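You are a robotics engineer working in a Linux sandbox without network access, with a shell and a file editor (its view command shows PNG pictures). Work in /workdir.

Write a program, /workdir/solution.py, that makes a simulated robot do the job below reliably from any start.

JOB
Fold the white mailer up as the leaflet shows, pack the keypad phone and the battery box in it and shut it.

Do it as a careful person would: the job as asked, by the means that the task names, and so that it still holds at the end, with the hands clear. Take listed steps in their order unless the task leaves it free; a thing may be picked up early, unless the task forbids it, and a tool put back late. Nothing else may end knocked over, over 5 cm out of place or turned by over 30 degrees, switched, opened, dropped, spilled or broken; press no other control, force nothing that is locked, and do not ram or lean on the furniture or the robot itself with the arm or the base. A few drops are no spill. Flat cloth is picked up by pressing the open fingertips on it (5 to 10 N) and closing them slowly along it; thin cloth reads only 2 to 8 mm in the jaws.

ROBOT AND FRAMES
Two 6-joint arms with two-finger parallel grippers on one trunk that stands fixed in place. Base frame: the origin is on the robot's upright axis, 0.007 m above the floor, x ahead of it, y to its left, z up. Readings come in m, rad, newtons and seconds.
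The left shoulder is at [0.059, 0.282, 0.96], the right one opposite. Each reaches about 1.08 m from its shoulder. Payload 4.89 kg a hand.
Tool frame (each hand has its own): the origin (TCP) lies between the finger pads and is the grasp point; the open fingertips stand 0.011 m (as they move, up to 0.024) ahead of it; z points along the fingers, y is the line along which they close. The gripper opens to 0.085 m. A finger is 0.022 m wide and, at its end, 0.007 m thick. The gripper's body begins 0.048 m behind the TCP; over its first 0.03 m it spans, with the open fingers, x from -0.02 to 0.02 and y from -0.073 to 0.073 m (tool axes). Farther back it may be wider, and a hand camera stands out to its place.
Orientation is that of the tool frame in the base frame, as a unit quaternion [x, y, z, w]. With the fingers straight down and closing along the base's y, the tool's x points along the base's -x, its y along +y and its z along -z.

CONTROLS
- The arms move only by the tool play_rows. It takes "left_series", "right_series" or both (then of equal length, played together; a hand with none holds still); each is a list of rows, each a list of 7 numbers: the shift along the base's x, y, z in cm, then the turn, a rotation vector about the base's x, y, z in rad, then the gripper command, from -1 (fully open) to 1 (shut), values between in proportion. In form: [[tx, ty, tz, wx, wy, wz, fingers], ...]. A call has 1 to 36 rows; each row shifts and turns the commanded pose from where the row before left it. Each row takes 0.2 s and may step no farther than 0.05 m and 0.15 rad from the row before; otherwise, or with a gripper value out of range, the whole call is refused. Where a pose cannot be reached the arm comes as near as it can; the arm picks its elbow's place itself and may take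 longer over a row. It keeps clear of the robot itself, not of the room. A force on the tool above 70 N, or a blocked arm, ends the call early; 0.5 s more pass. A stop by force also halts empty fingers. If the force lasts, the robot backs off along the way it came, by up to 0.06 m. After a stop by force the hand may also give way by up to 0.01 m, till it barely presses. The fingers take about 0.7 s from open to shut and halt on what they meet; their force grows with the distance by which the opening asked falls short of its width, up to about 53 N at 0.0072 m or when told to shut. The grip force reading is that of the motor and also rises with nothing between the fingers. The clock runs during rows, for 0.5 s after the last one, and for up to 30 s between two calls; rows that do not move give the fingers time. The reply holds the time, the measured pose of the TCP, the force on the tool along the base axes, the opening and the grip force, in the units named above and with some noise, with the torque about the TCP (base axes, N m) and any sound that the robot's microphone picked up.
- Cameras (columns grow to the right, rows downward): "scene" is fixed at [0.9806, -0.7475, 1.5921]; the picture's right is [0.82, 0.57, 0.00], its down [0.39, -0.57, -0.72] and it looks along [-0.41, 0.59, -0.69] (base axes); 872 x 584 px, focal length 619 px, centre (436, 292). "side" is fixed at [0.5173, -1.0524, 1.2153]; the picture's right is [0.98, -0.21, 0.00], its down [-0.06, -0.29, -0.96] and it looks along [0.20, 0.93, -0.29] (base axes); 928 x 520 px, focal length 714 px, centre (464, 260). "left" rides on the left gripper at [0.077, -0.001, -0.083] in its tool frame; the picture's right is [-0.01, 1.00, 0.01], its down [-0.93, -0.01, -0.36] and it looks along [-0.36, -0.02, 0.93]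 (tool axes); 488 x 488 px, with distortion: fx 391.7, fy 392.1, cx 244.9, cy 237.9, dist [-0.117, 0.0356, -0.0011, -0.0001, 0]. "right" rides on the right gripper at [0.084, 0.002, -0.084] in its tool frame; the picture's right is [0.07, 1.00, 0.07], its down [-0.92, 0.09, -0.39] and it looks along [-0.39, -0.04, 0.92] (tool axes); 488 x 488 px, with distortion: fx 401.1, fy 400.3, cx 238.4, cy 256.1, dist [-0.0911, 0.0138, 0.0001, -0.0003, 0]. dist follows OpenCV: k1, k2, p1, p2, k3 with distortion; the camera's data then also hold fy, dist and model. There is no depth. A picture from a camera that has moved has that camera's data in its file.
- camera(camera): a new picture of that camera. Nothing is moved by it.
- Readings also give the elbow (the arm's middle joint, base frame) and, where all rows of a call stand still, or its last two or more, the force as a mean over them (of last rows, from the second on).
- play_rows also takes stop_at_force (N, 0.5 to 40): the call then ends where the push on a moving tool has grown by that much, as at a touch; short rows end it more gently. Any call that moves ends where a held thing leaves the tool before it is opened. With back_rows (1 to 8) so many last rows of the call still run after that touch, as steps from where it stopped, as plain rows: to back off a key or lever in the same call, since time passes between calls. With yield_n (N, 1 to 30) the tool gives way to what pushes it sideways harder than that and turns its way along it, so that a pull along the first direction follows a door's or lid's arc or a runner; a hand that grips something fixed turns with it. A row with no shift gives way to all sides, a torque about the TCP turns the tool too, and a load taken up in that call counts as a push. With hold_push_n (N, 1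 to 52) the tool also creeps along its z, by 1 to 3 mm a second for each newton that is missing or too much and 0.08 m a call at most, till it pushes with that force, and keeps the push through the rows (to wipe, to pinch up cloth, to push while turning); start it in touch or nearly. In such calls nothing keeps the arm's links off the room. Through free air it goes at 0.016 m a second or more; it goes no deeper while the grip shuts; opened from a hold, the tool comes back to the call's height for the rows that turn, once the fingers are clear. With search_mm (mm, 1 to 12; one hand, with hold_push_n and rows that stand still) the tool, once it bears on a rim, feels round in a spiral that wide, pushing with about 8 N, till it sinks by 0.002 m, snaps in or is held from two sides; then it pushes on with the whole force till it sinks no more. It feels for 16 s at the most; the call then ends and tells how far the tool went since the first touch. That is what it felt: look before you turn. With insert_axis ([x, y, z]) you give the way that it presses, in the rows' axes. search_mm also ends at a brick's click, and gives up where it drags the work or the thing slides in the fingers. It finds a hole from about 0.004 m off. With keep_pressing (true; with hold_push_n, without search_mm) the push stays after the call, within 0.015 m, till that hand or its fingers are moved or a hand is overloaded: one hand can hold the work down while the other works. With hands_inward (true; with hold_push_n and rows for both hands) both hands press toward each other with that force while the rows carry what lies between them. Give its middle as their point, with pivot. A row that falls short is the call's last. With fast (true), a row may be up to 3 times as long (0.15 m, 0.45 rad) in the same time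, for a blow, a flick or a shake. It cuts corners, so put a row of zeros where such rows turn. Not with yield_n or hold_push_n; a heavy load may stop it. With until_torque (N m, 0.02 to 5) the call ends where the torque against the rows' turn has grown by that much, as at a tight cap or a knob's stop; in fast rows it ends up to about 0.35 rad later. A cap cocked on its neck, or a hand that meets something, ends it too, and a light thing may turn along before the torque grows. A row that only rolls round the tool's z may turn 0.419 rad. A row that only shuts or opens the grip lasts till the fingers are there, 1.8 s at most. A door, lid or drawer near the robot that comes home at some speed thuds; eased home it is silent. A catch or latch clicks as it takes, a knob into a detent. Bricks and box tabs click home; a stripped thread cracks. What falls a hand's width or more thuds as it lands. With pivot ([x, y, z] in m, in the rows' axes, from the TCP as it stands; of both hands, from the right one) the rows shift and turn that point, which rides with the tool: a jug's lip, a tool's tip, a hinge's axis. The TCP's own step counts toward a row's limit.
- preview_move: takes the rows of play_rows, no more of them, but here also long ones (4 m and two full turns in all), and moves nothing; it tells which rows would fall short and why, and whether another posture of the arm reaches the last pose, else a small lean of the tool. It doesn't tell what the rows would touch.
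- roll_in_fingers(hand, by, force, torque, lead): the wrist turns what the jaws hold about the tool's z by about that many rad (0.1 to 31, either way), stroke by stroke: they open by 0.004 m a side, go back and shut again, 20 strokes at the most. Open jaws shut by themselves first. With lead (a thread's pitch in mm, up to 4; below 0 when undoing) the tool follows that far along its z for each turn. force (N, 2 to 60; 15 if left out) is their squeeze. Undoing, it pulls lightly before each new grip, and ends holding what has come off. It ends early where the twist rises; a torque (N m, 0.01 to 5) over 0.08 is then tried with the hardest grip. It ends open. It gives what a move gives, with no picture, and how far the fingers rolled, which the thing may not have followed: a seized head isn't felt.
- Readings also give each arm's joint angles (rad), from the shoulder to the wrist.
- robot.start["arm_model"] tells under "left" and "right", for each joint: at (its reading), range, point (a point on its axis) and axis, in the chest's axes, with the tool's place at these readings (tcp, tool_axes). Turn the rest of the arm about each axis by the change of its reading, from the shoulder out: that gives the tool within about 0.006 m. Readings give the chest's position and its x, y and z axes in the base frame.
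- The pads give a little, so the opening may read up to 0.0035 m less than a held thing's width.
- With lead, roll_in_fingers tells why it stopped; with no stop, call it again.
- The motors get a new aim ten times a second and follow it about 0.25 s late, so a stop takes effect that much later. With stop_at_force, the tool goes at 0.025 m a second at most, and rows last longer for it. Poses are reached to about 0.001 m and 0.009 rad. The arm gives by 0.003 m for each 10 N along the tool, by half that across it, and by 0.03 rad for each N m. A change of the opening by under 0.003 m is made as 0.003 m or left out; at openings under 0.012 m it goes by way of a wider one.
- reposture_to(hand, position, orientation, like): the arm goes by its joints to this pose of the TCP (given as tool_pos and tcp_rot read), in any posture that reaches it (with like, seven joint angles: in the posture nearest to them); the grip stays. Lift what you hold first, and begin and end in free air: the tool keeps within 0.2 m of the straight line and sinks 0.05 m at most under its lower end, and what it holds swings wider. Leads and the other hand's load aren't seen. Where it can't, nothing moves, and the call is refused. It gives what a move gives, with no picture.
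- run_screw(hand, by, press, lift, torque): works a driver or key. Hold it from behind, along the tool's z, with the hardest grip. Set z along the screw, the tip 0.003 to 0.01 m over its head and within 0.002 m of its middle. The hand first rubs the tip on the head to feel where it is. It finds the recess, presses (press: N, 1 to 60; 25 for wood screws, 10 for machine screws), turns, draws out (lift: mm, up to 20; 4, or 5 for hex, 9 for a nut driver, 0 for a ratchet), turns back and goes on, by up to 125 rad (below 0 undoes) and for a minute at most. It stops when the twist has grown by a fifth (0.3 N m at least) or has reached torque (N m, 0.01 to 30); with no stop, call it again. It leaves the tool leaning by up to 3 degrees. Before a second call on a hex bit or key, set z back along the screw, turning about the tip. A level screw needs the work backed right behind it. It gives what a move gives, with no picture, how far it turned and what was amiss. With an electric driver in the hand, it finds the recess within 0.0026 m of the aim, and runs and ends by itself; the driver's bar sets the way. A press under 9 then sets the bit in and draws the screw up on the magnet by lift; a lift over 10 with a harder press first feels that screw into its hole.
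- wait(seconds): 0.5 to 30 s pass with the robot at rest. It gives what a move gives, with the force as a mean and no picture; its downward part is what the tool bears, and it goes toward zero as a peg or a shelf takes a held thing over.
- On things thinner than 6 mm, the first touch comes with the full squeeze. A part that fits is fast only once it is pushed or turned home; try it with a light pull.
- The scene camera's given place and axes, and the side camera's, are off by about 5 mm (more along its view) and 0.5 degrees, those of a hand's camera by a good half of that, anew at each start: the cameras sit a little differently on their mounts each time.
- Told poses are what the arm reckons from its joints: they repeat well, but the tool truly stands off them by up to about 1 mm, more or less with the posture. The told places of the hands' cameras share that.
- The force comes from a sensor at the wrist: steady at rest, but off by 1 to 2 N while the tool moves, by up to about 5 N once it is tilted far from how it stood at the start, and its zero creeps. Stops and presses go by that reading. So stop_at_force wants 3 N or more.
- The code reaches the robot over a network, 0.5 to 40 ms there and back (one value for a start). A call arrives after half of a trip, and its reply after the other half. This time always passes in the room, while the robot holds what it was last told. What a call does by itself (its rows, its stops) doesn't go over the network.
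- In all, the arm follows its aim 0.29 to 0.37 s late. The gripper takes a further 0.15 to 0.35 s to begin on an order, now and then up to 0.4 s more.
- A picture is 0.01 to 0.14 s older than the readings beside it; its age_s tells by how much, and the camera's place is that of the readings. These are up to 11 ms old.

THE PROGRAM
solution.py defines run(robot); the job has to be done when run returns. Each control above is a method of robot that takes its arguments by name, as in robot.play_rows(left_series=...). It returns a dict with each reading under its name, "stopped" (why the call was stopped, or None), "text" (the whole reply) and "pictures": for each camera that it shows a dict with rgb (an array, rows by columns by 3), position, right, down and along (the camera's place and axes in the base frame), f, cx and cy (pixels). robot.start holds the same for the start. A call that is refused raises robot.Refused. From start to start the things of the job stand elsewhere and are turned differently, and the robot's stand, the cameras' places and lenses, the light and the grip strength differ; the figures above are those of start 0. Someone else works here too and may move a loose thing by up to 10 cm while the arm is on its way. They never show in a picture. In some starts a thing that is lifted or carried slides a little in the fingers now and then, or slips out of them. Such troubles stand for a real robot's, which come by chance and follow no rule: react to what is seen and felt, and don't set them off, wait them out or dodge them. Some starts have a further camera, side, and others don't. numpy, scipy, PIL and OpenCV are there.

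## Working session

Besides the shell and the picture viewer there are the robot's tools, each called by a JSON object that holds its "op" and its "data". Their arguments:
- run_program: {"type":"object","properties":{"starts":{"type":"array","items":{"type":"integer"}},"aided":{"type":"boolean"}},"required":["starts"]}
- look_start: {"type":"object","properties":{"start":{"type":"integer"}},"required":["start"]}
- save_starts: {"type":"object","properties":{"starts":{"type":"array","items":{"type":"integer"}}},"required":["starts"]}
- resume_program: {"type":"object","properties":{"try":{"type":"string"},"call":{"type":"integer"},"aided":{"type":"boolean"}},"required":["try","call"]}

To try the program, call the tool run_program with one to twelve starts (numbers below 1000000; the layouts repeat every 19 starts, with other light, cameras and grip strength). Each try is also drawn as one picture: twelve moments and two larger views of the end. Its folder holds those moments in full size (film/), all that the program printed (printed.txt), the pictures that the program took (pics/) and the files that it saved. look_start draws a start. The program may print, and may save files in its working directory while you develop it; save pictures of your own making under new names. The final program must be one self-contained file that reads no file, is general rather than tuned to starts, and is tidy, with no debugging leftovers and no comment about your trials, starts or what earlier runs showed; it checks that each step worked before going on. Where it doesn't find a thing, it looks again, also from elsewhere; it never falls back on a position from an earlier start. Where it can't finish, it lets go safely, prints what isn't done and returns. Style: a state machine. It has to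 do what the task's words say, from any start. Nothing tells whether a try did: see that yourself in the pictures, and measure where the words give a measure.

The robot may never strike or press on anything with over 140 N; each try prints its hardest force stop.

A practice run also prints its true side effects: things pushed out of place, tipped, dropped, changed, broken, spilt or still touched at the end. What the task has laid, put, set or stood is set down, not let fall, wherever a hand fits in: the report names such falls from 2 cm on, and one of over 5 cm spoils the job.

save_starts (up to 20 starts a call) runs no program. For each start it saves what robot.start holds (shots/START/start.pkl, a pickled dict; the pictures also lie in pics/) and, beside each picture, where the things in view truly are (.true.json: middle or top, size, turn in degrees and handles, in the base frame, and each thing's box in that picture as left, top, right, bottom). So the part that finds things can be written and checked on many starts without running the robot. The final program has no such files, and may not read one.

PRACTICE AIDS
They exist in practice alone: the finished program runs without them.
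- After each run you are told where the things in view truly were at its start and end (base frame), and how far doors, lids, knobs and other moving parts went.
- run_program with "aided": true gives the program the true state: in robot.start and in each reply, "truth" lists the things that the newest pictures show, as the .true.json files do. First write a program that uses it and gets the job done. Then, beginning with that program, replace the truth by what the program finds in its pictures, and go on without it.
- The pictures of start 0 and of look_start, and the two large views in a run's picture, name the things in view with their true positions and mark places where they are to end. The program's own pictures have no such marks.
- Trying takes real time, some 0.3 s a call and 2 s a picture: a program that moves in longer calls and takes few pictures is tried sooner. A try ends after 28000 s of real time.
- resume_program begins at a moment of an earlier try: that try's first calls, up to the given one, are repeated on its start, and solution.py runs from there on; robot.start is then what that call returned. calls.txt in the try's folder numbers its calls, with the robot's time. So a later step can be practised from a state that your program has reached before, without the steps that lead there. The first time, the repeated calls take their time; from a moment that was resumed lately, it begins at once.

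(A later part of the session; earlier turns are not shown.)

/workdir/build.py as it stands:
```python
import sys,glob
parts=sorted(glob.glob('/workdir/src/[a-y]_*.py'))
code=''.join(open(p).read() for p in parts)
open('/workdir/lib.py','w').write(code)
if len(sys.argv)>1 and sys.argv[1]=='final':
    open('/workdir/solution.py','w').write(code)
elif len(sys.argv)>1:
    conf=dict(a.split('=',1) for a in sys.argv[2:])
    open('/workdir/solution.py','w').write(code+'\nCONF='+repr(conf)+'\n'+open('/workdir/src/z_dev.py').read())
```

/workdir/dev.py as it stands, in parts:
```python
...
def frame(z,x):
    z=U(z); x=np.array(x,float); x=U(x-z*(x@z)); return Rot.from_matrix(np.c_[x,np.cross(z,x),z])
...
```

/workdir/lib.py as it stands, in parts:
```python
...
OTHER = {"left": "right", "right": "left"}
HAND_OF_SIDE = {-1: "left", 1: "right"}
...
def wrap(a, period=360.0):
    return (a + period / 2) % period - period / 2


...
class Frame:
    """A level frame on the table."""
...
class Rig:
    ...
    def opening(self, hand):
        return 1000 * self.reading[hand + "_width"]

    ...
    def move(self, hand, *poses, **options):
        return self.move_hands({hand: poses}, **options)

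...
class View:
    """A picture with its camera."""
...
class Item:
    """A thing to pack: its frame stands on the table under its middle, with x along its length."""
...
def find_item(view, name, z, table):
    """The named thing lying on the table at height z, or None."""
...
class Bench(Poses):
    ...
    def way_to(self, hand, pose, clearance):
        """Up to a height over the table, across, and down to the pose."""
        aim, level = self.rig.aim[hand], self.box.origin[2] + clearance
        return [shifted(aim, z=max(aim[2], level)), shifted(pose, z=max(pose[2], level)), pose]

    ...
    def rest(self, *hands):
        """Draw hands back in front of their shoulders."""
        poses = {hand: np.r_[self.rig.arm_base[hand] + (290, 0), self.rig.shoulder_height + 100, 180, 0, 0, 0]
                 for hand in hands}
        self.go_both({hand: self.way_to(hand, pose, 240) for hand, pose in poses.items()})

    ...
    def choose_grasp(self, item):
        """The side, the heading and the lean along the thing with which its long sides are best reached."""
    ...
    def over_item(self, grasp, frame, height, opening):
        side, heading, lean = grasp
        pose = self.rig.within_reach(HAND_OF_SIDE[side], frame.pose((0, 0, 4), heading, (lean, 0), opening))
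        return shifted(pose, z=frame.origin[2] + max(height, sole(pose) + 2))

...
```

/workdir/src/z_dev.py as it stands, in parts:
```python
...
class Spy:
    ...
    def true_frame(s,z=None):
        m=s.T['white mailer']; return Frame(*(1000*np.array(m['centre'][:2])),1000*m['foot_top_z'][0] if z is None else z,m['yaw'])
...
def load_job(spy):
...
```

{"op": "resume_program", "data": {"try": "053_start10", "call": 287}}

```text
start 10: the program ran to its end; ended at 744 s after 114 calls; force stops 0; side effects: pk battery broken; pk battery is still touched; picture: runs/060_start10/film.png
truly, at the start (base frame, m): white mailer middle [0.727, 0.19, 0.749], turned 101.0 degrees; keypad phone middle [0.957, -0.03, 0.755], turned 146.0 degrees; white mailer inside top [0.723, 0.189, 0.75], turned 101.0 degrees; battery box middle [0.507, 0.475, 0.756], turned 99.0 degrees; white mailer right lid wing middle [0.544, 0.259, 0.749], turned to 0.0 degrees (shut 90.0, open 0.0); white mailer right back ear middle [0.624, 0.285, 0.749], turned to 0.0 degrees (shut 90.0, open 0.0); white mailer right inner wall middle [0.69, 0.375, 0.749], turned to 0.0 degrees (shut 90.0, open 0.0); white mailer right wall top middle [0.696, 0.343, 0.749], turned to 0.0 degrees (shut 90.0, open 0.0); white mailer tuck flap middle [0.488, 0.142, 0.749], turned to -0.0 degrees (shut 90.0, open 0.0); white mailer lid middle [0.565, 0.158, 0.749], turned to -0.0 degrees (shut 90.0, open 0.0); white mailer right outer wall middle [0.703, 0.311, 0.749], turned to -0.0 degrees (shut 90.0, open 0.0); white mailer back wall middle [0.645, 0.174, 0.749], turned to -0.0 degrees (shut 90.0, open 0.0)
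truly, at the end (base frame, m): white mailer middle [0.644, 0.128, 0.749], turned -102.0 degrees; keypad phone middle [0.64, 0.127, 0.758], turned 168.0 degrees; white mailer inside top [0.648, 0.127, 0.75], turned -102.0 degrees; battery box middle [0.506, 0.475, 0.756], turned 98.0 degrees; white mailer right lid wing middle [0.693, 0.012, 0.858], turned to 1.4 degrees (shut 90.0, open 0.0); white mailer right wall top middle [0.625, 0.04, 0.808], turned to 88.3 degrees (shut 90.0, open 0.0); white mailer tuck flap middle [0.74, 0.108, 0.931], turned to 1.1 degrees (shut 90.0, open 0.0); white mailer right outer wall middle [0.625, 0.037, 0.778], turned to 89.5 degrees (shut 90.0, open 0.0); white mailer left outer wall middle [0.664, 0.22, 0.778], turned to 89.5 degrees (shut 90.0, open 0.0); white mailer lid middle [0.715, 0.113, 0.857], turned to -18.5 degrees (shut 90.0, open 0.0); white mailer left wall top middle [0.663, 0.216, 0.808], turned to 93.5 degrees (shut 90.0, open 0.0); white mailer left inner wall middle [0.662, 0.213, 0.778], turned to 85.8 degrees (shut 90.0, open 0.0); white mailer left back ear middle [0.693, 0.21, 0.777], turned to 89.5 degrees (shut 90.0, open 0.0); white mailer front wall middle [0.591, 0.14, 0.778], turned to 89.7 degrees (shut 90.0, open 0.0); white mailer back wall middle [0.698, 0.117, 0.778], turned to 89.0 degrees (shut 90.0, open 0.0); white mailer left lid wing middle [0.737, 0.214, 0.858], turned to 1.3 degrees (shut 90.0, open 0.0)
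truly, parts that move: white mailer right lid wing turns from 90 (shut) to 0 (open) degrees: 0 at the start, 0 to 1.4 on the way, 1.4 at the end; white mailer right back ear turns from 90 (shut) to 0 (open) degrees: 0 at the start, 0 to 0 on the way, 0 at the end; white mailer right inner wall turns from 90 (shut) to 0 (open) degrees: 0 at the start, 0 to 0 on the way, 0 at the end; white mailer right wall top turns from 90 (shut) to 0 (open) degrees: 0 at the start, 0 to 88.3 on the way, 88.3 at the end; white mailer tuck flap turns from 90 (shut) to 0 (open) degrees: -0 at the start, -0 to 1.1 on the way, 1.1 at the end; white mailer lid turns from 90 (shut) to 0 (open) degrees: -0 at the start, -18.5 to -0 on the way, -18.5 at the end; white mailer right outer wall turns from 90 (shut) to 0 (open) degrees: -0 at the start, -0 to 89.5 on the way, 89.5 at the end; white mailer back wall turns from 90 (shut) to 0 (open) degrees: -0 at the start, -0 to 89 on the way, 89 at the end
```

```bash
cd /workdir && ./lg | cut -c1-420
```

```text
/workdir/runs/060_start10
begin 19:48:30
[1.6]52.5/38 52.8/0C 52.8/0 52.8/0
['stopped', 'text', 'taken', 'pictures'] ['stopped', 'text', 'every row is in reach', 'pictures']
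50.6: [1.5]50.9/3 50.9/4  [1.6]51.2/2 51.2/1  [1.2]51.2/1 51.2/1  [1.3]51.2/1 51.2/1  
50.2: [1.6]51.2/3 51.2/3  [1.6]51.2/1 51.2/1  [1.5]50.9/3 50.9/4  [1.3]51.2/1 51.2/1  
49.8: [1.1]50.9/3 50.9/4  [1.6]50.9/4 50.9/3  [1.3]50.9/5 50.9/4  [1.3]50.9/4 50.9/4  
49.4: [1.5]50.9/4 50.9/5  [1.5]50.9/4 50.9/4  [1.3]50.9/5 50.9/5  [1.2]50.9/4 50.9/5  
49.0: [2.4]51.5/0S 49.3/0  [1.6]49.3/0 49.3/0  [1.3]49.3/0 49.3/0  [1.0]49.3/0 49.3/0  
48.4: [1.5]48.0/0 48.0/0  [1.5]48.0/0 48.0/0  [1.3]48.0/0 48.0/0  [1.3]48.0/0 48.0/0  
47.6: [1.1]48.0/0 48.0/0  [1.0]48.0/0 48.0/0  [1.3]48.0/0 48.0/0  [1.3]48.0/0 48.0/0  
46.5: [1.1]46.4/40 46.4/0  [1.1]46.4/0 46.4/0  [1.3]46.4/0 46.4/0  [1.2]46.4/0 46.4/0  
45: [1.1]46.1/2 46.1/2  [1.2]46.1/4 46.1/3  [1.3]46.1/5 46.1/4  [1.2]46.1/5 46.1/4  
real 117 19:50:27
```

```bash
cd /workdir && cat > exp.py <<'E'
QUIET=1
def experiment(spy):
    job=load_job(spy); rig=job.rig; job.box=spy.true_frame(); z0=job.box.origin[2]
    for name in('keypad phone','battery box'):
        t=spy.T[name]; it=Item(Frame(*(1000*np.array(t['centre'][:2])),z0,t['yaw']),1000*t['size'][1],1000*t['size'][0])
        v=[x for x in (find_item(View(rig.cameras[c],p),name.replace('keypad ',''),z0,type('T',(),dict(depth=lambda s,p:1,room_at=lambda s,p:1))()) for c,p in spy.start['pictures'].items()) if x]
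        if v and abs(wrap(v[0].frame.yaw-it.frame.yaw,180))>45: it.frame=Frame(*it.frame.origin,it.frame.yaw+90)
        g=job.choose_grasp(it); hand=HAND_OF_SIDE[g[0]]; job.rest(OTHER[hand])
        job.go(hand,*job.way_to(hand,job.over_item(g,it.frame,40,75),100)); job.go(hand,job.over_item(g,it.frame,4,75),speed=25,stop_at_force=8)
        def go(w):
            rig.move(hand,job.over_item(g,it.frame,4,w),still=1); r=rig.reading; return f"{rig.opening(hand):.1f}/{r[hand+'_grasp_force']:.0f}"+'C'*('crack' in r['text'])+'S'*bool(r['stopped'])
        print('\n',name,hand,it.width)
        for d in (0,.5,1,1.4,1.8,2.2,2.6,3,3.5,4,5,6.5):
            print(f'{it.width-d:.1f}:',end=' ')
            for up in(3.2,3.5,8): go(max(it.width+2,it.width-d+up)); print(go(it.width-d),end=' ')
            print('|',end=' ')
        go(70); job.rest(hand)
E
python3 build.py dev exp=exp.py
```

```text
(no output)
```

{"op": "run_program", "data": {"starts": [10,2,9], "aided": true}}

```text
start 10: the program ran to its end; ended at 255 s after 154 calls; force stops 0; side effects: pk battery broken; picture: runs/061_start10/film.png
truly, at the start (base frame, m): white mailer middle [0.727, 0.19, 0.749], turned 101.0 degrees; keypad phone middle [0.957, -0.03, 0.755], turned 146.0 degrees; white mailer inside top [0.723, 0.189, 0.75], turned 101.0 degrees; battery box middle [0.507, 0.475, 0.756], turned 99.0 degrees; white mailer right lid wing middle [0.544, 0.259, 0.749], turned to 0.0 degrees (shut 90.0, open 0.0); white mailer right back ear middle [0.624, 0.285, 0.749], turned to 0.0 degrees (shut 90.0, open 0.0); white mailer right inner wall middle [0.69, 0.375, 0.749], turned to 0.0 degrees (shut 90.0, open 0.0); white mailer right wall top middle [0.696, 0.343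, 0.749], turned to 0.0 degrees (shut 90.0, open 0.0); white mailer tuck flap middle [0.488, 0.142, 0.749], turned to -0.0 degrees (shut 90.0, open 0.0); white mailer lid middle [0.565, 0.158, 0.749], turned to -0.0 degrees (shut 90.0, open 0.0); white mailer right outer wall middle [0.703, 0.311, 0.749], turned to -0.0 degrees (shut 90.0, open 0.0); white mailer back wall middle [0.645, 0.174, 0.749], turned to -0.0 degrees (shut 90.0, open 0.0)
truly, at the end (base frame, m): white mailer middle [0.727, 0.19, 0.749], turned 101.0 degrees; keypad phone middle [0.954, -0.035, 0.755], turned 146.0 degrees; white mailer inside top [0.723, 0.189, 0.75], turned 101.0 degrees; battery box middle [0.508, 0.475, 0.756], turned 99.0 degrees; white mailer right lid wing middle [0.544, 0.259, 0.749], turned to 0.0 degrees (shut 90.0, open 0.0)
truly, parts that move: white mailer right lid wing turns from 90 (shut) to 0 (open) degrees: 0 at the start, 0 to 0 on the way, 0 at the end; white mailer right back ear turns from 90 (shut) to 0 (open) degrees: 0 at the start, 0 to 0 on the way, 0 at the end; white mailer right inner wall turns from 90 (shut) to 0 (open) degrees: 0 at the start, 0 to 0 on the way, 0 at the end; white mailer right wall top turns from 90 (shut) to 0 (open) degrees: 0 at the start, 0 to 0 on the way, 0 at the end; white mailer tuck flap turns from 90 (shut) to 0 (open) degrees: -0 at the start, -0 to -0 on the way, -0 at the end; white mailer lid turns from 90 (shut) to 0 (open) degrees: -0 at the start, -0 to -0 on the way, -0 at the end; white mailer right outer wall turns from 90 (shut) to 0 (open) degrees: -0 at the start, -0 to -0 on the way, -0 at the end; white mailer back wall turns from 90 (shut) to 0 (open) degrees: -0 at the start, -0 to -0 on the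 way, -0 at the end

start 2: the program ran to its end; ended at 235 s after 154 calls; force stops 0; side effects: none; picture: runs/061_start2/film.png
truly, at the start (base frame, m): white mailer middle [0.732, -0.029, 0.739], turned -105.0 degrees; keypad phone middle [0.637, 0.305, 0.746], turned -95.0 degrees; white mailer inside top [0.736, -0.03, 0.741], turned -105.0 degrees; battery box middle [0.839, -0.286, 0.746], turned 155.0 degrees; white mailer left inner wall middle [0.78, 0.153, 0.739], turned to 0.0 degrees (shut 90.0, open 0.0); leaflet middle [0.959, 0.251, 0.87], turned -56.0 degrees; white mailer left wall top middle [0.772, 0.121, 0.739], turned to 0.0 degrees (shut 90.0, open 0.0); white mailer left front ear middle [0.682, 0.101, 0.739], turned to -0.0 degrees (shut 90.0, open 0.0); white mailer right inner wall middle [0.685, -0.211, 0.739], turned to 0.0 degrees (shut 90.0, open 0.0); white mailer right wall top middle [0.693, -0.18, 0.739], turned to 0.0 degrees (shut 90.0, open 0.0); white mailer left outer wall middle [0.764, 0.09, 0.739], turned to -0.0 degrees (shut 90.0, open 0.0); white mailer right front ear middle [0.624, -0.118, 0.739], turned to -0.0 degrees (shut 90.0, open 0.0); white mailer right outer wall middle [0.701, -0.148, 0.739], turned to -0.0 degrees (shut 90.0, open 0.0); white mailer right back ear middle [0.783, -0.16, 0.739], turned to 0.0 degrees (shut 90.0, open 0.0); white mailer left back ear middle [0.841, 0.06, 0.739], turned to 0.0 degrees (shut 90.0, open 0.0); white mailer front wall middle [0.652, -0.008, 0.739], turned to 0.0 degrees (shut 90.0, open 0.0)
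truly, at the end (base frame, m): white mailer middle [0.732, -0.029, 0.739], turned -105.0 degrees; keypad phone middle [0.637, 0.306, 0.746], turned -95.0 degrees; white mailer inside top [0.736, -0.03, 0.741], turned -105.0 degrees; battery box middle [0.749, -0.326, 0.746], turned 152.0 degrees
truly, parts that move: white mailer left inner wall turns from 90 (shut) to 0 (open) degrees: 0 at the start, 0 to 0 on the way, 0 at the end; white mailer left wall top turns from 90 (shut) to 0 (open) degrees: 0 at the start, 0 to 0 on the way, 0 at the end; white mailer left front ear turns from 90 (shut) to 0 (open) degrees: -0 at the start, -0 to -0 on the way, -0 at the end; white mailer right inner wall turns from 90 (shut) to 0 (open) degrees: 0 at the start, 0 to 0 on the way, 0 at the end; white mailer right wall top turns from 90 (shut) to 0 (open) degrees: 0 at the start, 0 to 0 on the way, 0 at the end; white mailer left outer wall turns from 90 (shut) to 0 (open) degrees: -0 at the start, -0 to -0 on the way, -0 at the end; white mailer right front ear turns from 90 (shut) to 0 (open) degrees: -0 at the start, -0 to -0 on the way, -0 at the end; white mailer right outer wall turns from 90 (shut) to 0 (open) degrees: -0 at the start, -0 to -0 on the way, -0 at the end

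start 9: the program ran to its end; ended at 252 s after 154 calls; force stops 0; side effects: none; picture: runs/061_start9/film.png
truly, at the start (base frame, m): white mailer middle [0.593, 0.061, 0.743], turned -72.0 degrees; keypad phone middle [0.413, 0.19, 0.749], turned -54.0 degrees; white mailer inside top [0.597, 0.062, 0.744], turned -72.0 degrees; battery box middle [0.822, -0.224, 0.749], turned 171.0 degrees; white mailer right inner wall middle [0.651, -0.118, 0.743], turned to 0.0 degrees (shut 90.0, open 0.0); white mailer right wall top middle [0.641, -0.088, 0.743], turned to 0.0 degrees (shut 90.0, open 0.0); white mailer right outer wall middle [0.631, -0.056, 0.743], turned to -0.0 degrees (shut 90.0, open 0.0); white mailer right front ear middle [0.55, -0.073, 0.743], turned to -0.0 degrees (shut 90.0, open 0.0); white mailer left inner wall middle [0.536, 0.24, 0.743], turned to 0.0 degrees (shut 90.0, open 0.0); white mailer right back ear middle [0.706, -0.022, 0.743], turned to 0.0 degrees (shut 90.0, open 0.0); white mailer left wall top middle [0.546, 0.209, 0.743], turned to 0.0 degrees (shut 90.0, open 0.0); white mailer left outer wall middle [0.556, 0.178, 0.743], turned to -0.0 degrees (shut 90.0, open 0.0); white mailer left front ear middle [0.48, 0.144, 0.743], turned to -0.0 degrees (shut 90.0, open 0.0); white mailer left back ear middle [0.637, 0.194, 0.743], turned to 0.0 degrees (shut 90.0, open 0.0); white mailer right lid wing middle [0.783, 0.013, 0.743], turned to 0.0 degrees (shut 90.0, open 0.0); white mailer front wall middle [0.514, 0.035, 0.743], turned to 0.0 degrees (shut 90.0, open 0.0)
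truly, at the end (base frame, m): white mailer middle [0.593, 0.061, 0.743], turned -72.0 degrees; keypad phone middle [0.414, 0.191, 0.749], turned -54.0 degrees; white mailer inside top [0.597, 0.062, 0.744], turned -72.0 degrees; battery box middle [0.821, -0.223, 0.749], turned 171.0 degrees; white mailer left inner wall middle [0.536, 0.24, 0.743], turned to 0.0 degrees (shut 90.0, open 0.0); white mailer left wall top middle [0.546, 0.209, 0.743], turned to 0.0 degrees (shut 90.0, open 0.0)
truly, parts that move: white mailer right inner wall turns from 90 (shut) to 0 (open) degrees: 0 at the start, 0 to 0 on the way, 0 at the end; white mailer right wall top turns from 90 (shut) to 0 (open) degrees: 0 at the start, 0 to 0 on the way, 0 at the end; white mailer right outer wall turns from 90 (shut) to 0 (open) degrees: -0 at the start, -0 to -0 on the way, -0 at the end; white mailer right front ear turns from 90 (shut) to 0 (open) degrees: -0 at the start, -0 to -0 on the way, -0 at the end; white mailer left inner wall turns from 90 (shut) to 0 (open) degrees: 0 at the start, 0 to 0 on the way, 0 at the end; white mailer right back ear turns from 90 (shut) to 0 (open) degrees: 0 at the start, 0 to 0 on the way, 0 at the end; white mailer left wall top turns from 90 (shut) to 0 (open) degrees: 0 at the start, 0 to 0 on the way, 0 at the end; white mailer left outer wall turns from 90 (shut) to 0 (open) degrees: -0 at the start, -0 to -0 on the way, -0 at the end
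```

```bash
cd /workdir && ./lg 3 | cut -c1-520
```

```text
/workdir/runs/061_start10
begin 19:51:38

 keypad phone right 49.0
49.0: 49.6/0S 48.8/5 48.8/4 | 48.5: 48.8/4 48.8/4 48.8/2 | 48.0: 48.8/8 48.8/9 48.8/17 | 47.6: 48.8/6 48.8/18 48.8/18 | 47.2: 48.8/17 48.8/17 48.8/18 | 46.8: 48.8/18 48.8/17 48.8/18 | 46.4: 48.8/18 48.8/19 48.8/18 | 46.0: 48.8/18 48.8/18 48.8/18 | 45.5: 48.8/18 48.8/23 48.8/22 | 45.0: 48.8/19 48.8/18 48.8/23 | 44.0: 48.8/27 48.8/28 48.8/27 | 42.5: 48.8/36 48.8/36 48.8/35 | 
 battery box left 55.0
55.0: 55.2/0 55.2/0 55.2/0 | 54.5: 54.7/2 54.7/0 54.7/0 | 54.0: 54.4/2 54.7/1 54.7/1 | 53.6: 54.4/3 54.4/3 54.7/1 | 53.2: 53.1/0CS 53.6/0 53.6/0 | 52.8: 52.5/0 52.5/0 52.5/0 | 52.4: 52.5/0 52.5/0 52.5/0 | 52.0: 52.5/0 52.5/0 52.5/0 | 51.5: 51.5/0 51.5/0 51.5/0 | 51.0: 51.5/0 51.5/0 51.5/0 | 50.0: 51.2/2 50.9/3 50.9/4 | 48.5: 50.9/7 50.4/9 50.4/11 | real 210 19:55:08
/workdir/runs/061_start2
begin 19:51:38

 keypad phone left 49.0
49.0: 49.2/0 49.2/0 49.2/0 | 48.5: 48.5/1 48.5/0 48.5/0 | 48.0: 48.5/0 48.5/0 48.5/0 | 47.6: 48.5/4 48.5/5 48.5/5 | 47.2: 48.5/6 48.5/6 48.5/5 | 46.8: 48.5/16 48.5/16 48.5/17 | 46.4: 48.5/17 48.5/16 48.5/16 | 46.0: 48.5/16 48.5/16 48.5/16 | 45.5: 48.5/16 48.5/16 48.5/16 | 45.0: 48.5/22 48.5/22 48.5/22 | 44.0: 48.5/27 48.5/26 48.5/27 | 42.5: 48.5/32 48.5/33 48.5/33 | 
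 battery box right 49.0
49.0: 48.7/0 48.7/0 48.7/0 | 48.5: 48.7/0 48.7/0 48.7/0 | 48.0: 47.5/0 47.5/0 47.5/0 | 47.6: 47.5/0 47.5/0 47.5/0 | 47.2: 47.5/0 47.5/0 47.5/0 | 46.8: 46.8/0 46.8/0 46.8/0 | 46.4: 46.8/0 46.8/0 46.8/0 | 46.0: 45.6/0 45.6/0 45.6/0 | 45.5: 45.6/0 45.6/0 45.6/0 | 45.0: 44.9/0 44.9/0 44.9/0 | 44.0: 43.7/0 43.7/0 43.7/0 | 42.5: 42.7/0 42.7/0 42.7/0 | real 179 19:54:37
/workdir/runs/061_start9
begin 19:51:38

 keypad phone left 45.0
45.0: 45.6/1 45.6/0 45.6/0 | 44.5: 45.2/2 45.2/3 45.2/0 | 44.0: 45.2/4 45.2/5 45.2/4 | 43.6: 45.2/21 45.2/22 45.2/16 | 43.2: 45.2/21 45.2/21 45.2/17 | 42.8: 45.2/17 45.2/16 45.2/17 | 42.4: 45.2/17 45.2/16 45.2/16 | 42.0: 45.2/20 45.2/17 45.2/16 | 41.5: 45.2/16 45.2/17 45.2/17 | 41.0: 45.2/21 45.2/21 45.2/21 | 40.0: 45.2/25 45.2/25 45.2/26 | 38.5: 45.2/34 45.2/34 45.2/34 | 
 battery box right 53.0
53.0: 53.4/0 53.4/0 53.4/0 | 52.5: 52.6/1 53.0/1 53.0/1 | 52.0: 52.6/2 52.6/2 52.6/3 | 51.6: 52.6/3 52.6/4 52.6/4 | 51.2: 52.6/4 52.6/5 52.6/5 | 50.8: 52.6/6 52.6/6 52.6/5 | 50.4: 52.3/8 52.3/9 52.3/10 | 50.0: 52.3/10 52.3/9 52.3/9 | 49.5: 52.3/12 52.3/12 52.3/12 | 49.0: 52.3/13 52.3/12 52.3/13 | 48.0: 51.9/19 51.9/17 51.9/16 | 46.5: 51.9/25 51.9/25 51.9/24 | real 203 19:55:01
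```

```bash
cd /workdir && ls && wc -l src/*.py && cat src/g_bench.py
```

```text
__pycache__
arms.py
build.py
dev.py
ed.py
exp.py
geo.py
lay.pkl
lay.py
lg
lib.py
ln
maps.py
mk_lay.py
mont.py
pics
pv.py
runs
shots
sm
solution.py
src
src_edge
src_v4
src_v6
st.py
start0
t1.py
t2.py
t_.py
t_arms.py
t_blank.py
t_items.py
t_obs.py
t_plan.py
t_scan.py
t_see.py
t_table.py
v
vis.py
  247 src/a_core.py
  133 src/b_model.py
  286 src/c_vision.py
  108 src/d_table.py
  146 src/e_plan.py
  120 src/f_poses.py
  316 src/g_bench.py
  439 src/h_steps.py
  121 src/z_dev.py
 1916 total


# ---------------------------------------------------------------- skills

CARRY_LIFT = 24.0


class Bench(Poses):
    """What is known of the work, and the looks and moves that several states share."""

    def __init__(self, robot):
        self.rig = Rig(robot)
        super().__init__(Frame(np.mean(UPRIGHT_REACH), 0, self.rig.shoulder_height - 200, FRONT))
        self.table = None
        self.items = {}
        self.packed = set()
        self.pressing = set()
        self.steadying = None

    # ---- moving

    def go(self, hand, *poses, **options):
        self.go_both({hand: poses}, **options)

    def go_both(self, ways, **options):
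        if not self.rig.move_hands(ways, **options):
            raise Trouble("a hand did not get through: " + str(self.rig.reading["stopped"] or "out of reach"))
        for hand in ways:
            if self.rig.aim[hand][2] > self.box.origin[2] + 68 and np.linalg.norm(self.rig.force(hand)) < 2.5:
                self.rig.trim(hand)

    def press_on(self, hand, *poses, **options):
        """Follow poses along which card may slip between the fingers.

        The robot takes that for a loss and stops, which also ends the other hand's press; both are taken up again.
        """
        rig, other, poses = self.rig, OTHER[hand], list(poses)
        press = rig.aim[other]
        for _ in range(6):
            if rig.move(hand, *poses, **options):
                return
            if "left the tool" not in str(rig.reading["stopped"]):
                break
            passed = np.argmin([np.linalg.norm(pose[:3] - rig.aim[hand][:3]) for pose in poses])
            poses = poses[min(passed + 1, len(poses) - 1):]
            if rig.aim[other][2] > press[2] + 5:
                rig.move(other, press, speed=40)
        raise Trouble("a hand did not get through: " + str(rig.reading["stopped"] or "out of reach"))

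    def way_to(self, hand, pose, clearance):
        """Up to a height over the table, across, and down to the pose."""
        aim, level = self.rig.aim[hand], self.box.origin[2] + clearance
        return [shifted(aim, z=max(aim[2], level)), shifted(pose, z=max(pose[2], level)), pose]

    def step_aside(self, *sides, clearance=100):
        ways = {HAND_OF_SIDE[side]: self.way_to(HAND_OF_SIDE[side], self.aside(side), clearance) for side in sides}
        self.go_both(ways, still=1)

    def rest(self, *hands):
        """Draw hands back in front of their shoulders."""
        poses = {hand: np.r_[self.rig.arm_base[hand] + (290, 0), self.rig.shoulder_height + 100, 180, 0, 0, 0]
                 for hand in hands}
        self.go_both({hand: self.way_to(hand, pose, 240) for hand, pose in poses.items()})

    def nearer_side(self, point):
        return min((-1, 1), key=lambda side: np.linalg.norm(point[:2] - self.rig.arm_base[HAND_OF_SIDE[side]]))

    def feel_top(self, hand, pose):
        """Lower the fingertips from a pose until they touch; the height of what they met."""
        if self.rig.move(hand, shifted(pose, (0, 0, -35)), speed=12, stop_at_force=4):
            raise Trouble("the fingers did not find the table")
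        return self.rig.pose(hand, pose[6])[2] - sole(pose)

    # ---- looking

    def fixed_views(self):
        return [self.rig.look(camera) for camera in self.rig.cameras if camera not in HANDS]

    def look_at(self, hand, target, distance, turn=0.0, lean=0.0, opening=0.0):
        """Bring a hand's camera over the target and take a picture."""
        heading = self.rig.easy_heading(hand, target) + turn
        pose = np.r_[target, heading, lean * unit(heading), opening]
        for _ in range(40):
            pose[:3] = target + tool_of(pose)[1].apply([0.3 * distance - 80, 0, 107 - 0.95 * distance])
            if self.rig.stretch(hand, pose) < 0.95:
                break
            pose[4:6] += unit(heading - turn)
        self.go(hand, *self.way_to(hand, pose, 235 if self.folds["back"] > 45 else 100), still=1)
        return self.rig.look(hand)

    def overview(self, hand, target):
        """A wide picture of the table round the target, or as near it as the arm easily gets."""
        out = target[:2] - self.rig.arm_base[hand]
        near = self.rig.arm_base[hand] + np.clip(np.hypot(*out), 480, 780) * unit(bearing(out))
        self.rest(OTHER[hand])
        return self.look_at(hand, np.r_[near, target[2]], 520, lean=12, opening=85)

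    def view_table(self, side, depth=220):
        """A wide picture of the table to one side of the mailer."""
        edge = self.table.edges[0]
        target = edge.to_base((edge.to_local(self.box.origin)[0] + side * 330, depth, 0))
        return self.overview(HAND_OF_SIDE[side], target)

    def note_items(self, views):
        """Note where the views first show each thing to pack; returns the names of those seen."""
        seen = {}
        for name, view in itertools.product(ITEM_LENGTHS, views):
            item = name not in seen and find_item(view, name, self.box.origin[2], self.table)
            if item:
                seen[name] = item
        self.items.update(seen)
        return set(seen)

    def locate(self, name):
        """Find a thing where it was last seen or, failing that, anywhere on the table."""
        def looks():
            if name in self.items:
                spot = self.items[name].frame.origin
                yield [self.look_at(HAND_OF_SIDE[self.choose_grasp(self.items[name])[0]], spot, 370, opening=85)]
            for hand in HANDS:
                yield [self.overview(hand, self.box.origin)]
            for depth, side in itertools.product((120, 360), (-1, 1)):
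                yield [self.view_table(side, depth), *self.fixed_views()]

        if not any(name in self.note_items(views) for views in looks()):
            raise Trouble(f"the {name} is not to be seen")
        return self.items[name]

    def observe(self, *free):
        """Bring the mailer's place, the named folds and its contents up to date; returns how far it has moved."""
        views = [self.rig.look(hand) for hand in HANDS if self.rig.aim[hand][2] > self.box.origin[2] + 65]
        box, folds, support = follow_mailer(views + self.fixed_views(), self.box, self.folds, free)
        if support < 0.62:
            raise Trouble("the mailer is not to be seen")
        moved = np.linalg.norm(box.origin - self.box.origin) + 2 * abs(wrap(box.yaw - self.box.yaw))
        self.box, self.folds = box, folds
        if self.is_rolled(-1, 1):
            self.packed |= {name for name in ITEM_LENGTHS for view in views if lies_inside(view, name, box)}
        return moved

    # ---- holding the mailer

    def bear_down(self, side, touch, force, clearance, swerve=0.0):
        """Go past the pose of first touch until the arm's give makes the force; then trim it and ease the sideways load."""
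        rig, hand = self.rig, HAND_OF_SIDE[side]
        above = shifted(touch, self.box.axes @ (side * swerve, 0, 35))
        self.go(hand, *self.way_to(hand, above, clearance), still=2)
        wanted = rig.force(hand) + (0, 0, force)
        self.pressing.add(side)
        self.steadying = side
        self.go(hand, shifted(touch, (0, 0, 12)), shifted(touch, (0, 0, -force / 2.3)), speed=40, still=2)
        self.go(hand, shifted(rig.aim[hand], np.clip((0.28, 0.28, 0.4) * (rig.force(hand) - wanted), -6, 6)))

    def hold(self, side, x, y, lean=22, force=33, turn=0, clearance=90):
        """Press the flat card onto the table with one hand's shut fingertips."""
        pose = self.box.pose((side * x, y, CARD), FRONT + side * turn, (side * lean, 0))
        pose = self.rig.within_reach(HAND_OF_SIDE[side], pose)
        self.bear_down(side, shifted(pose, (0, 0, sole(pose))), force, clearance)

    def hold_floor(self, side):
        """Press the floor panel flat against the weight of the lid, unless that hand does so already."""
        if side not in self.pressing:
            self.hold(side, 40, 18, force=38, clearance=140)
            self.folds["floor"] = 0

    def hold_rim(self, side):
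        """Press the box onto the table by the top of a side wall, unless that hand does so already."""
        if side not in self.pressing:
            pose = self.box.pose((side * (SIDE_X + 5), -15, RIM_Z), FRONT + side * 90, (side * 17, 0))
            self.bear_down(side, pose, 33, 110, swerve=12)

    def let_go(self, side):
        """Unload a hand, if it presses, along the way in which it is loaded, and lift it."""
        if side in self.pressing:
            self.pressing.remove(side)
            hand = HAND_OF_SIDE[side]
            unloaded = np.r_[self.rig.pose(hand, 0)[:3], self.rig.aim[hand][3:]]
            self.go(hand, unloaded, shifted(unloaded, (0, 0, 12)), speed=50)

    def grip_front(self, side):
        """Take the front wall by its upper edge and keep it upright."""
        hand = HAND_OF_SIDE[side]

        def at(y, z, opening):
            return self.box.pose((side * 45, y, z), FRONT + side * 90, (side * 12, 0), opening)

        self.steadying = side
        self.go(hand, *self.way_to(hand, at(-WALL_Y - 6, 75, 32), 80), still=1)
        self.go(hand, at(-WALL_Y - 4, 30, 32), at(-WALL_Y, 30, 14), at(-WALL_Y, 30, 0), speed=80, still=3)

    def release(self, side, opening=30, lift=50):
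        """Open the fingers that grip a wall, and draw them off it."""
        hand = HAND_OF_SIDE[side]
        self.press_on(hand, shifted(self.rig.aim[hand], opening=opening), still=2)
        self.press_on(hand, shifted(self.rig.aim[hand], (0, 0, lift)), speed=120)

    def grip_flap(self, side, depth):
        hand, angles = HAND_OF_SIDE[side], (self.folds["lid"], self.folds["flap"])
        self.go(hand, *self.way_to(hand, self.astride_flap(side, -20, 36, *angles), 235), still=1)
        self.go(hand, *(self.astride_flap(side, depth, opening, *angles) for opening in (20, 0)), speed=100, still=3)

    def release_flap(self, side, depth):
        hand = HAND_OF_SIDE[side]
        self.press_on(hand, shifted(self.rig.aim[hand], opening=26), still=2)
        self.press_on(hand, shifted(self.rig.aim[hand], back=depth + 25))
        self.step_aside(side, clearance=240)

    def square_back_wall(self, side):
        """Push the back wall upright from behind, by a wing of the lid."""
        def at(x, y):
            return self.box.pose((side * x, y, 122), FRONT, (side * 40, 0))

        hand = HAND_OF_SIDE[side]
        behind = WALL_Y + 32 + 145 * cos(min(self.folds["back"], 80)) - 80 * sin(min(self.folds["lid"], 0))
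        self.go(hand, at(180, behind))
        self.go(hand, at(108, behind), at(108, 54), speed=90, still=6)
        self.go(hand, at(108, behind), at(190, behind))

    def bend_lid_back(self, side):
        """Bend the lid so that it stays leaning back, out of the packing hand's way."""
        hand = HAND_OF_SIDE[side]
        way = [self.before_lid(side, angle) for angle in range(-12, 49, 12)]
        self.go(hand, shifted(way[0], self.box.axes @ (0, -40, 0)), still=2)
        self.go(hand, *way, speed=90, still=10)
        self.go(hand, *way[::-1], self.aside(side))
        self.folds["lid"] = -20

    # ---- carrying things

    def way_in(self, side, item):
        """The points, in the mailer's frame, by which a side's hand brings a thing round the lid to the box."""
        x, y = self.box.to_local(item.frame.origin)
        if y > 0:
            return [(side * 200, min(y, 280)), (side * 200, 0)]
        return [min(np.hypot(x, y), 190) * unit(bearing((x, y)))]

    def choose_grasp(self, item):
        """The side, the heading and the lean along the thing with which its long sides are best reached."""
        def awkwardness(grasp):
            side, heading, lean = grasp
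            hand, pose = HAND_OF_SIDE[side], item.frame.pose((0, 0, 4), heading, (lean, 0))
            strain = abs(self.rig.stretch(hand, pose) - 0.6)
            twist = abs(wrap(pose[3] - self.rig.easy_heading(hand, pose)))
            across = -side * self.box.to_local(pose)[0] if self.is_rolled(-1, 1) else side * pose[1]
            gate = self.box.to_base((*self.way_in(side, item)[-1], 0))
            over_floor = self.is_rolled(-1, 1) and self.table.depth(gate) < 0
            return 180 * max(strain - 0.375, 0) + 0.2 * abs(lean) + twist / 2000 + (across + 250 * over_floor) / 800

        return min(itertools.product((-1, 1), (RIGHT, LEFT), range(-36, 37, 3)), key=awkwardness)

    def over_item(self, grasp, frame, height, opening):
        side, heading, lean = grasp
        pose = self.rig.within_reach(HAND_OF_SIDE[side], frame.pose((0, 0, 4), heading, (lean, 0), opening))
        return shifted(pose, z=frame.origin[2] + max(height, sole(pose) + 2))

    def grip_gently(self, hand, width):
        """Shut the fingers step by step until they meet something."""
        for opening in np.arange(width + 3, ITEM_WIDTHS[0], -3.2):
            self.go(hand, shifted(self.rig.aim[hand], opening=opening), still=1)
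            if self.rig.is_gripping(hand):
                return
        raise Trouble("there was nothing between the fingers")

    def pick(self, name, grasp):
        """Take a thing by its long sides and lift it just clear of what else lies on the table."""
        hand = HAND_OF_SIDE[grasp[0]]
        clearance = 235 if self.is_rolled(-1, 1) else 100
        for _ in range(3):
            aimed_at = self.items[name].frame
            self.go(hand, *self.way_to(hand, self.over_item(grasp, aimed_at, 90, 85), clearance), still=1)
            self.note_items([self.rig.look(hand)])
            item, clearance = self.items[name], 90
            if np.linalg.norm(item.frame.origin - aimed_at.origin) < 12:
                break
        opening = min(85, item.width + 22)
        self.go(hand, self.over_item(grasp, item.frame, 32, opening))
        self.go(hand, self.over_item(grasp, item.frame, 4, opening), speed=25, stop_at_force=8)
        self.grip_gently(hand, item.width)
        self.go(hand, shifted(self.rig.aim[hand], (0, 0, CARRY_LIFT)), speed=60)

    def set_down(self, hand, lowest):
        """Lower the carried thing until it rests, or to a height over the table, and open the fingers a little."""
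        rig = self.rig
        rig.move(hand, shifted(rig.aim[hand], z=self.box.origin[2] + lowest), speed=20, stop_at_force=4)
        self.press_on(hand, shifted(rig.aim[hand], (0, 0, 1), opening=min(85, rig.opening(hand) + 7)), still=2)
        self.go(hand, shifted(rig.aim[hand], (0, 0, 70)))

    def shift_item(self, name, taken):
        """Put a thing where an upright hand reaches it and it is clear of the taken points."""
        side, *_ = grasp = self.choose_grasp(self.items[name])
        hand = HAND_OF_SIDE[side]
        self.rest(OTHER[hand])
        self.pick(name, grasp)
        item, held = self.items[name], self.rig.aim[hand]
        others = [other for key, other in self.items.items() if key != name and key not in self.packed]
        spot = free_spot(item, others, taken, self.table, self.rig.arm_base, side)
        turned = Frame(*spot.origin, spot.yaw - item.frame.yaw)
        self.go(hand, turned.pose((0, 0, held[2] - spot.origin[2]), held[3], held[4:6], held[6]))
        self.set_down(hand, 1)
        self.rest(hand)
        item.frame = spot

    def withdraw(self):
        """Set down what is carried, let go of the card and draw back, last with the hand that steadies the mailer."""
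        rig = self.rig
        for side in sorted((-1, 1), key=lambda side: side == self.steadying):
            hand = HAND_OF_SIDE[side]
            with contextlib.suppress(Trouble):
                self.let_go(side)
                if rig.is_gripping(hand) and rig.opening(hand) > ITEM_WIDTHS[0]:
                    self.set_down(hand, 1)
                elif rig.aim[hand][6] > 0 or rig.is_gripping(hand):
                    self.press_on(hand, shifted(rig.aim[hand], opening=min(85, rig.opening(hand) + 14)), still=2)
                if rig.aim[hand][2] < self.box.origin[2] + 190:
                    self.press_on(hand, shifted(rig.aim[hand], back=70), speed=80, still=2)
            rig.resync(hand, rig.aim[hand][6])
```

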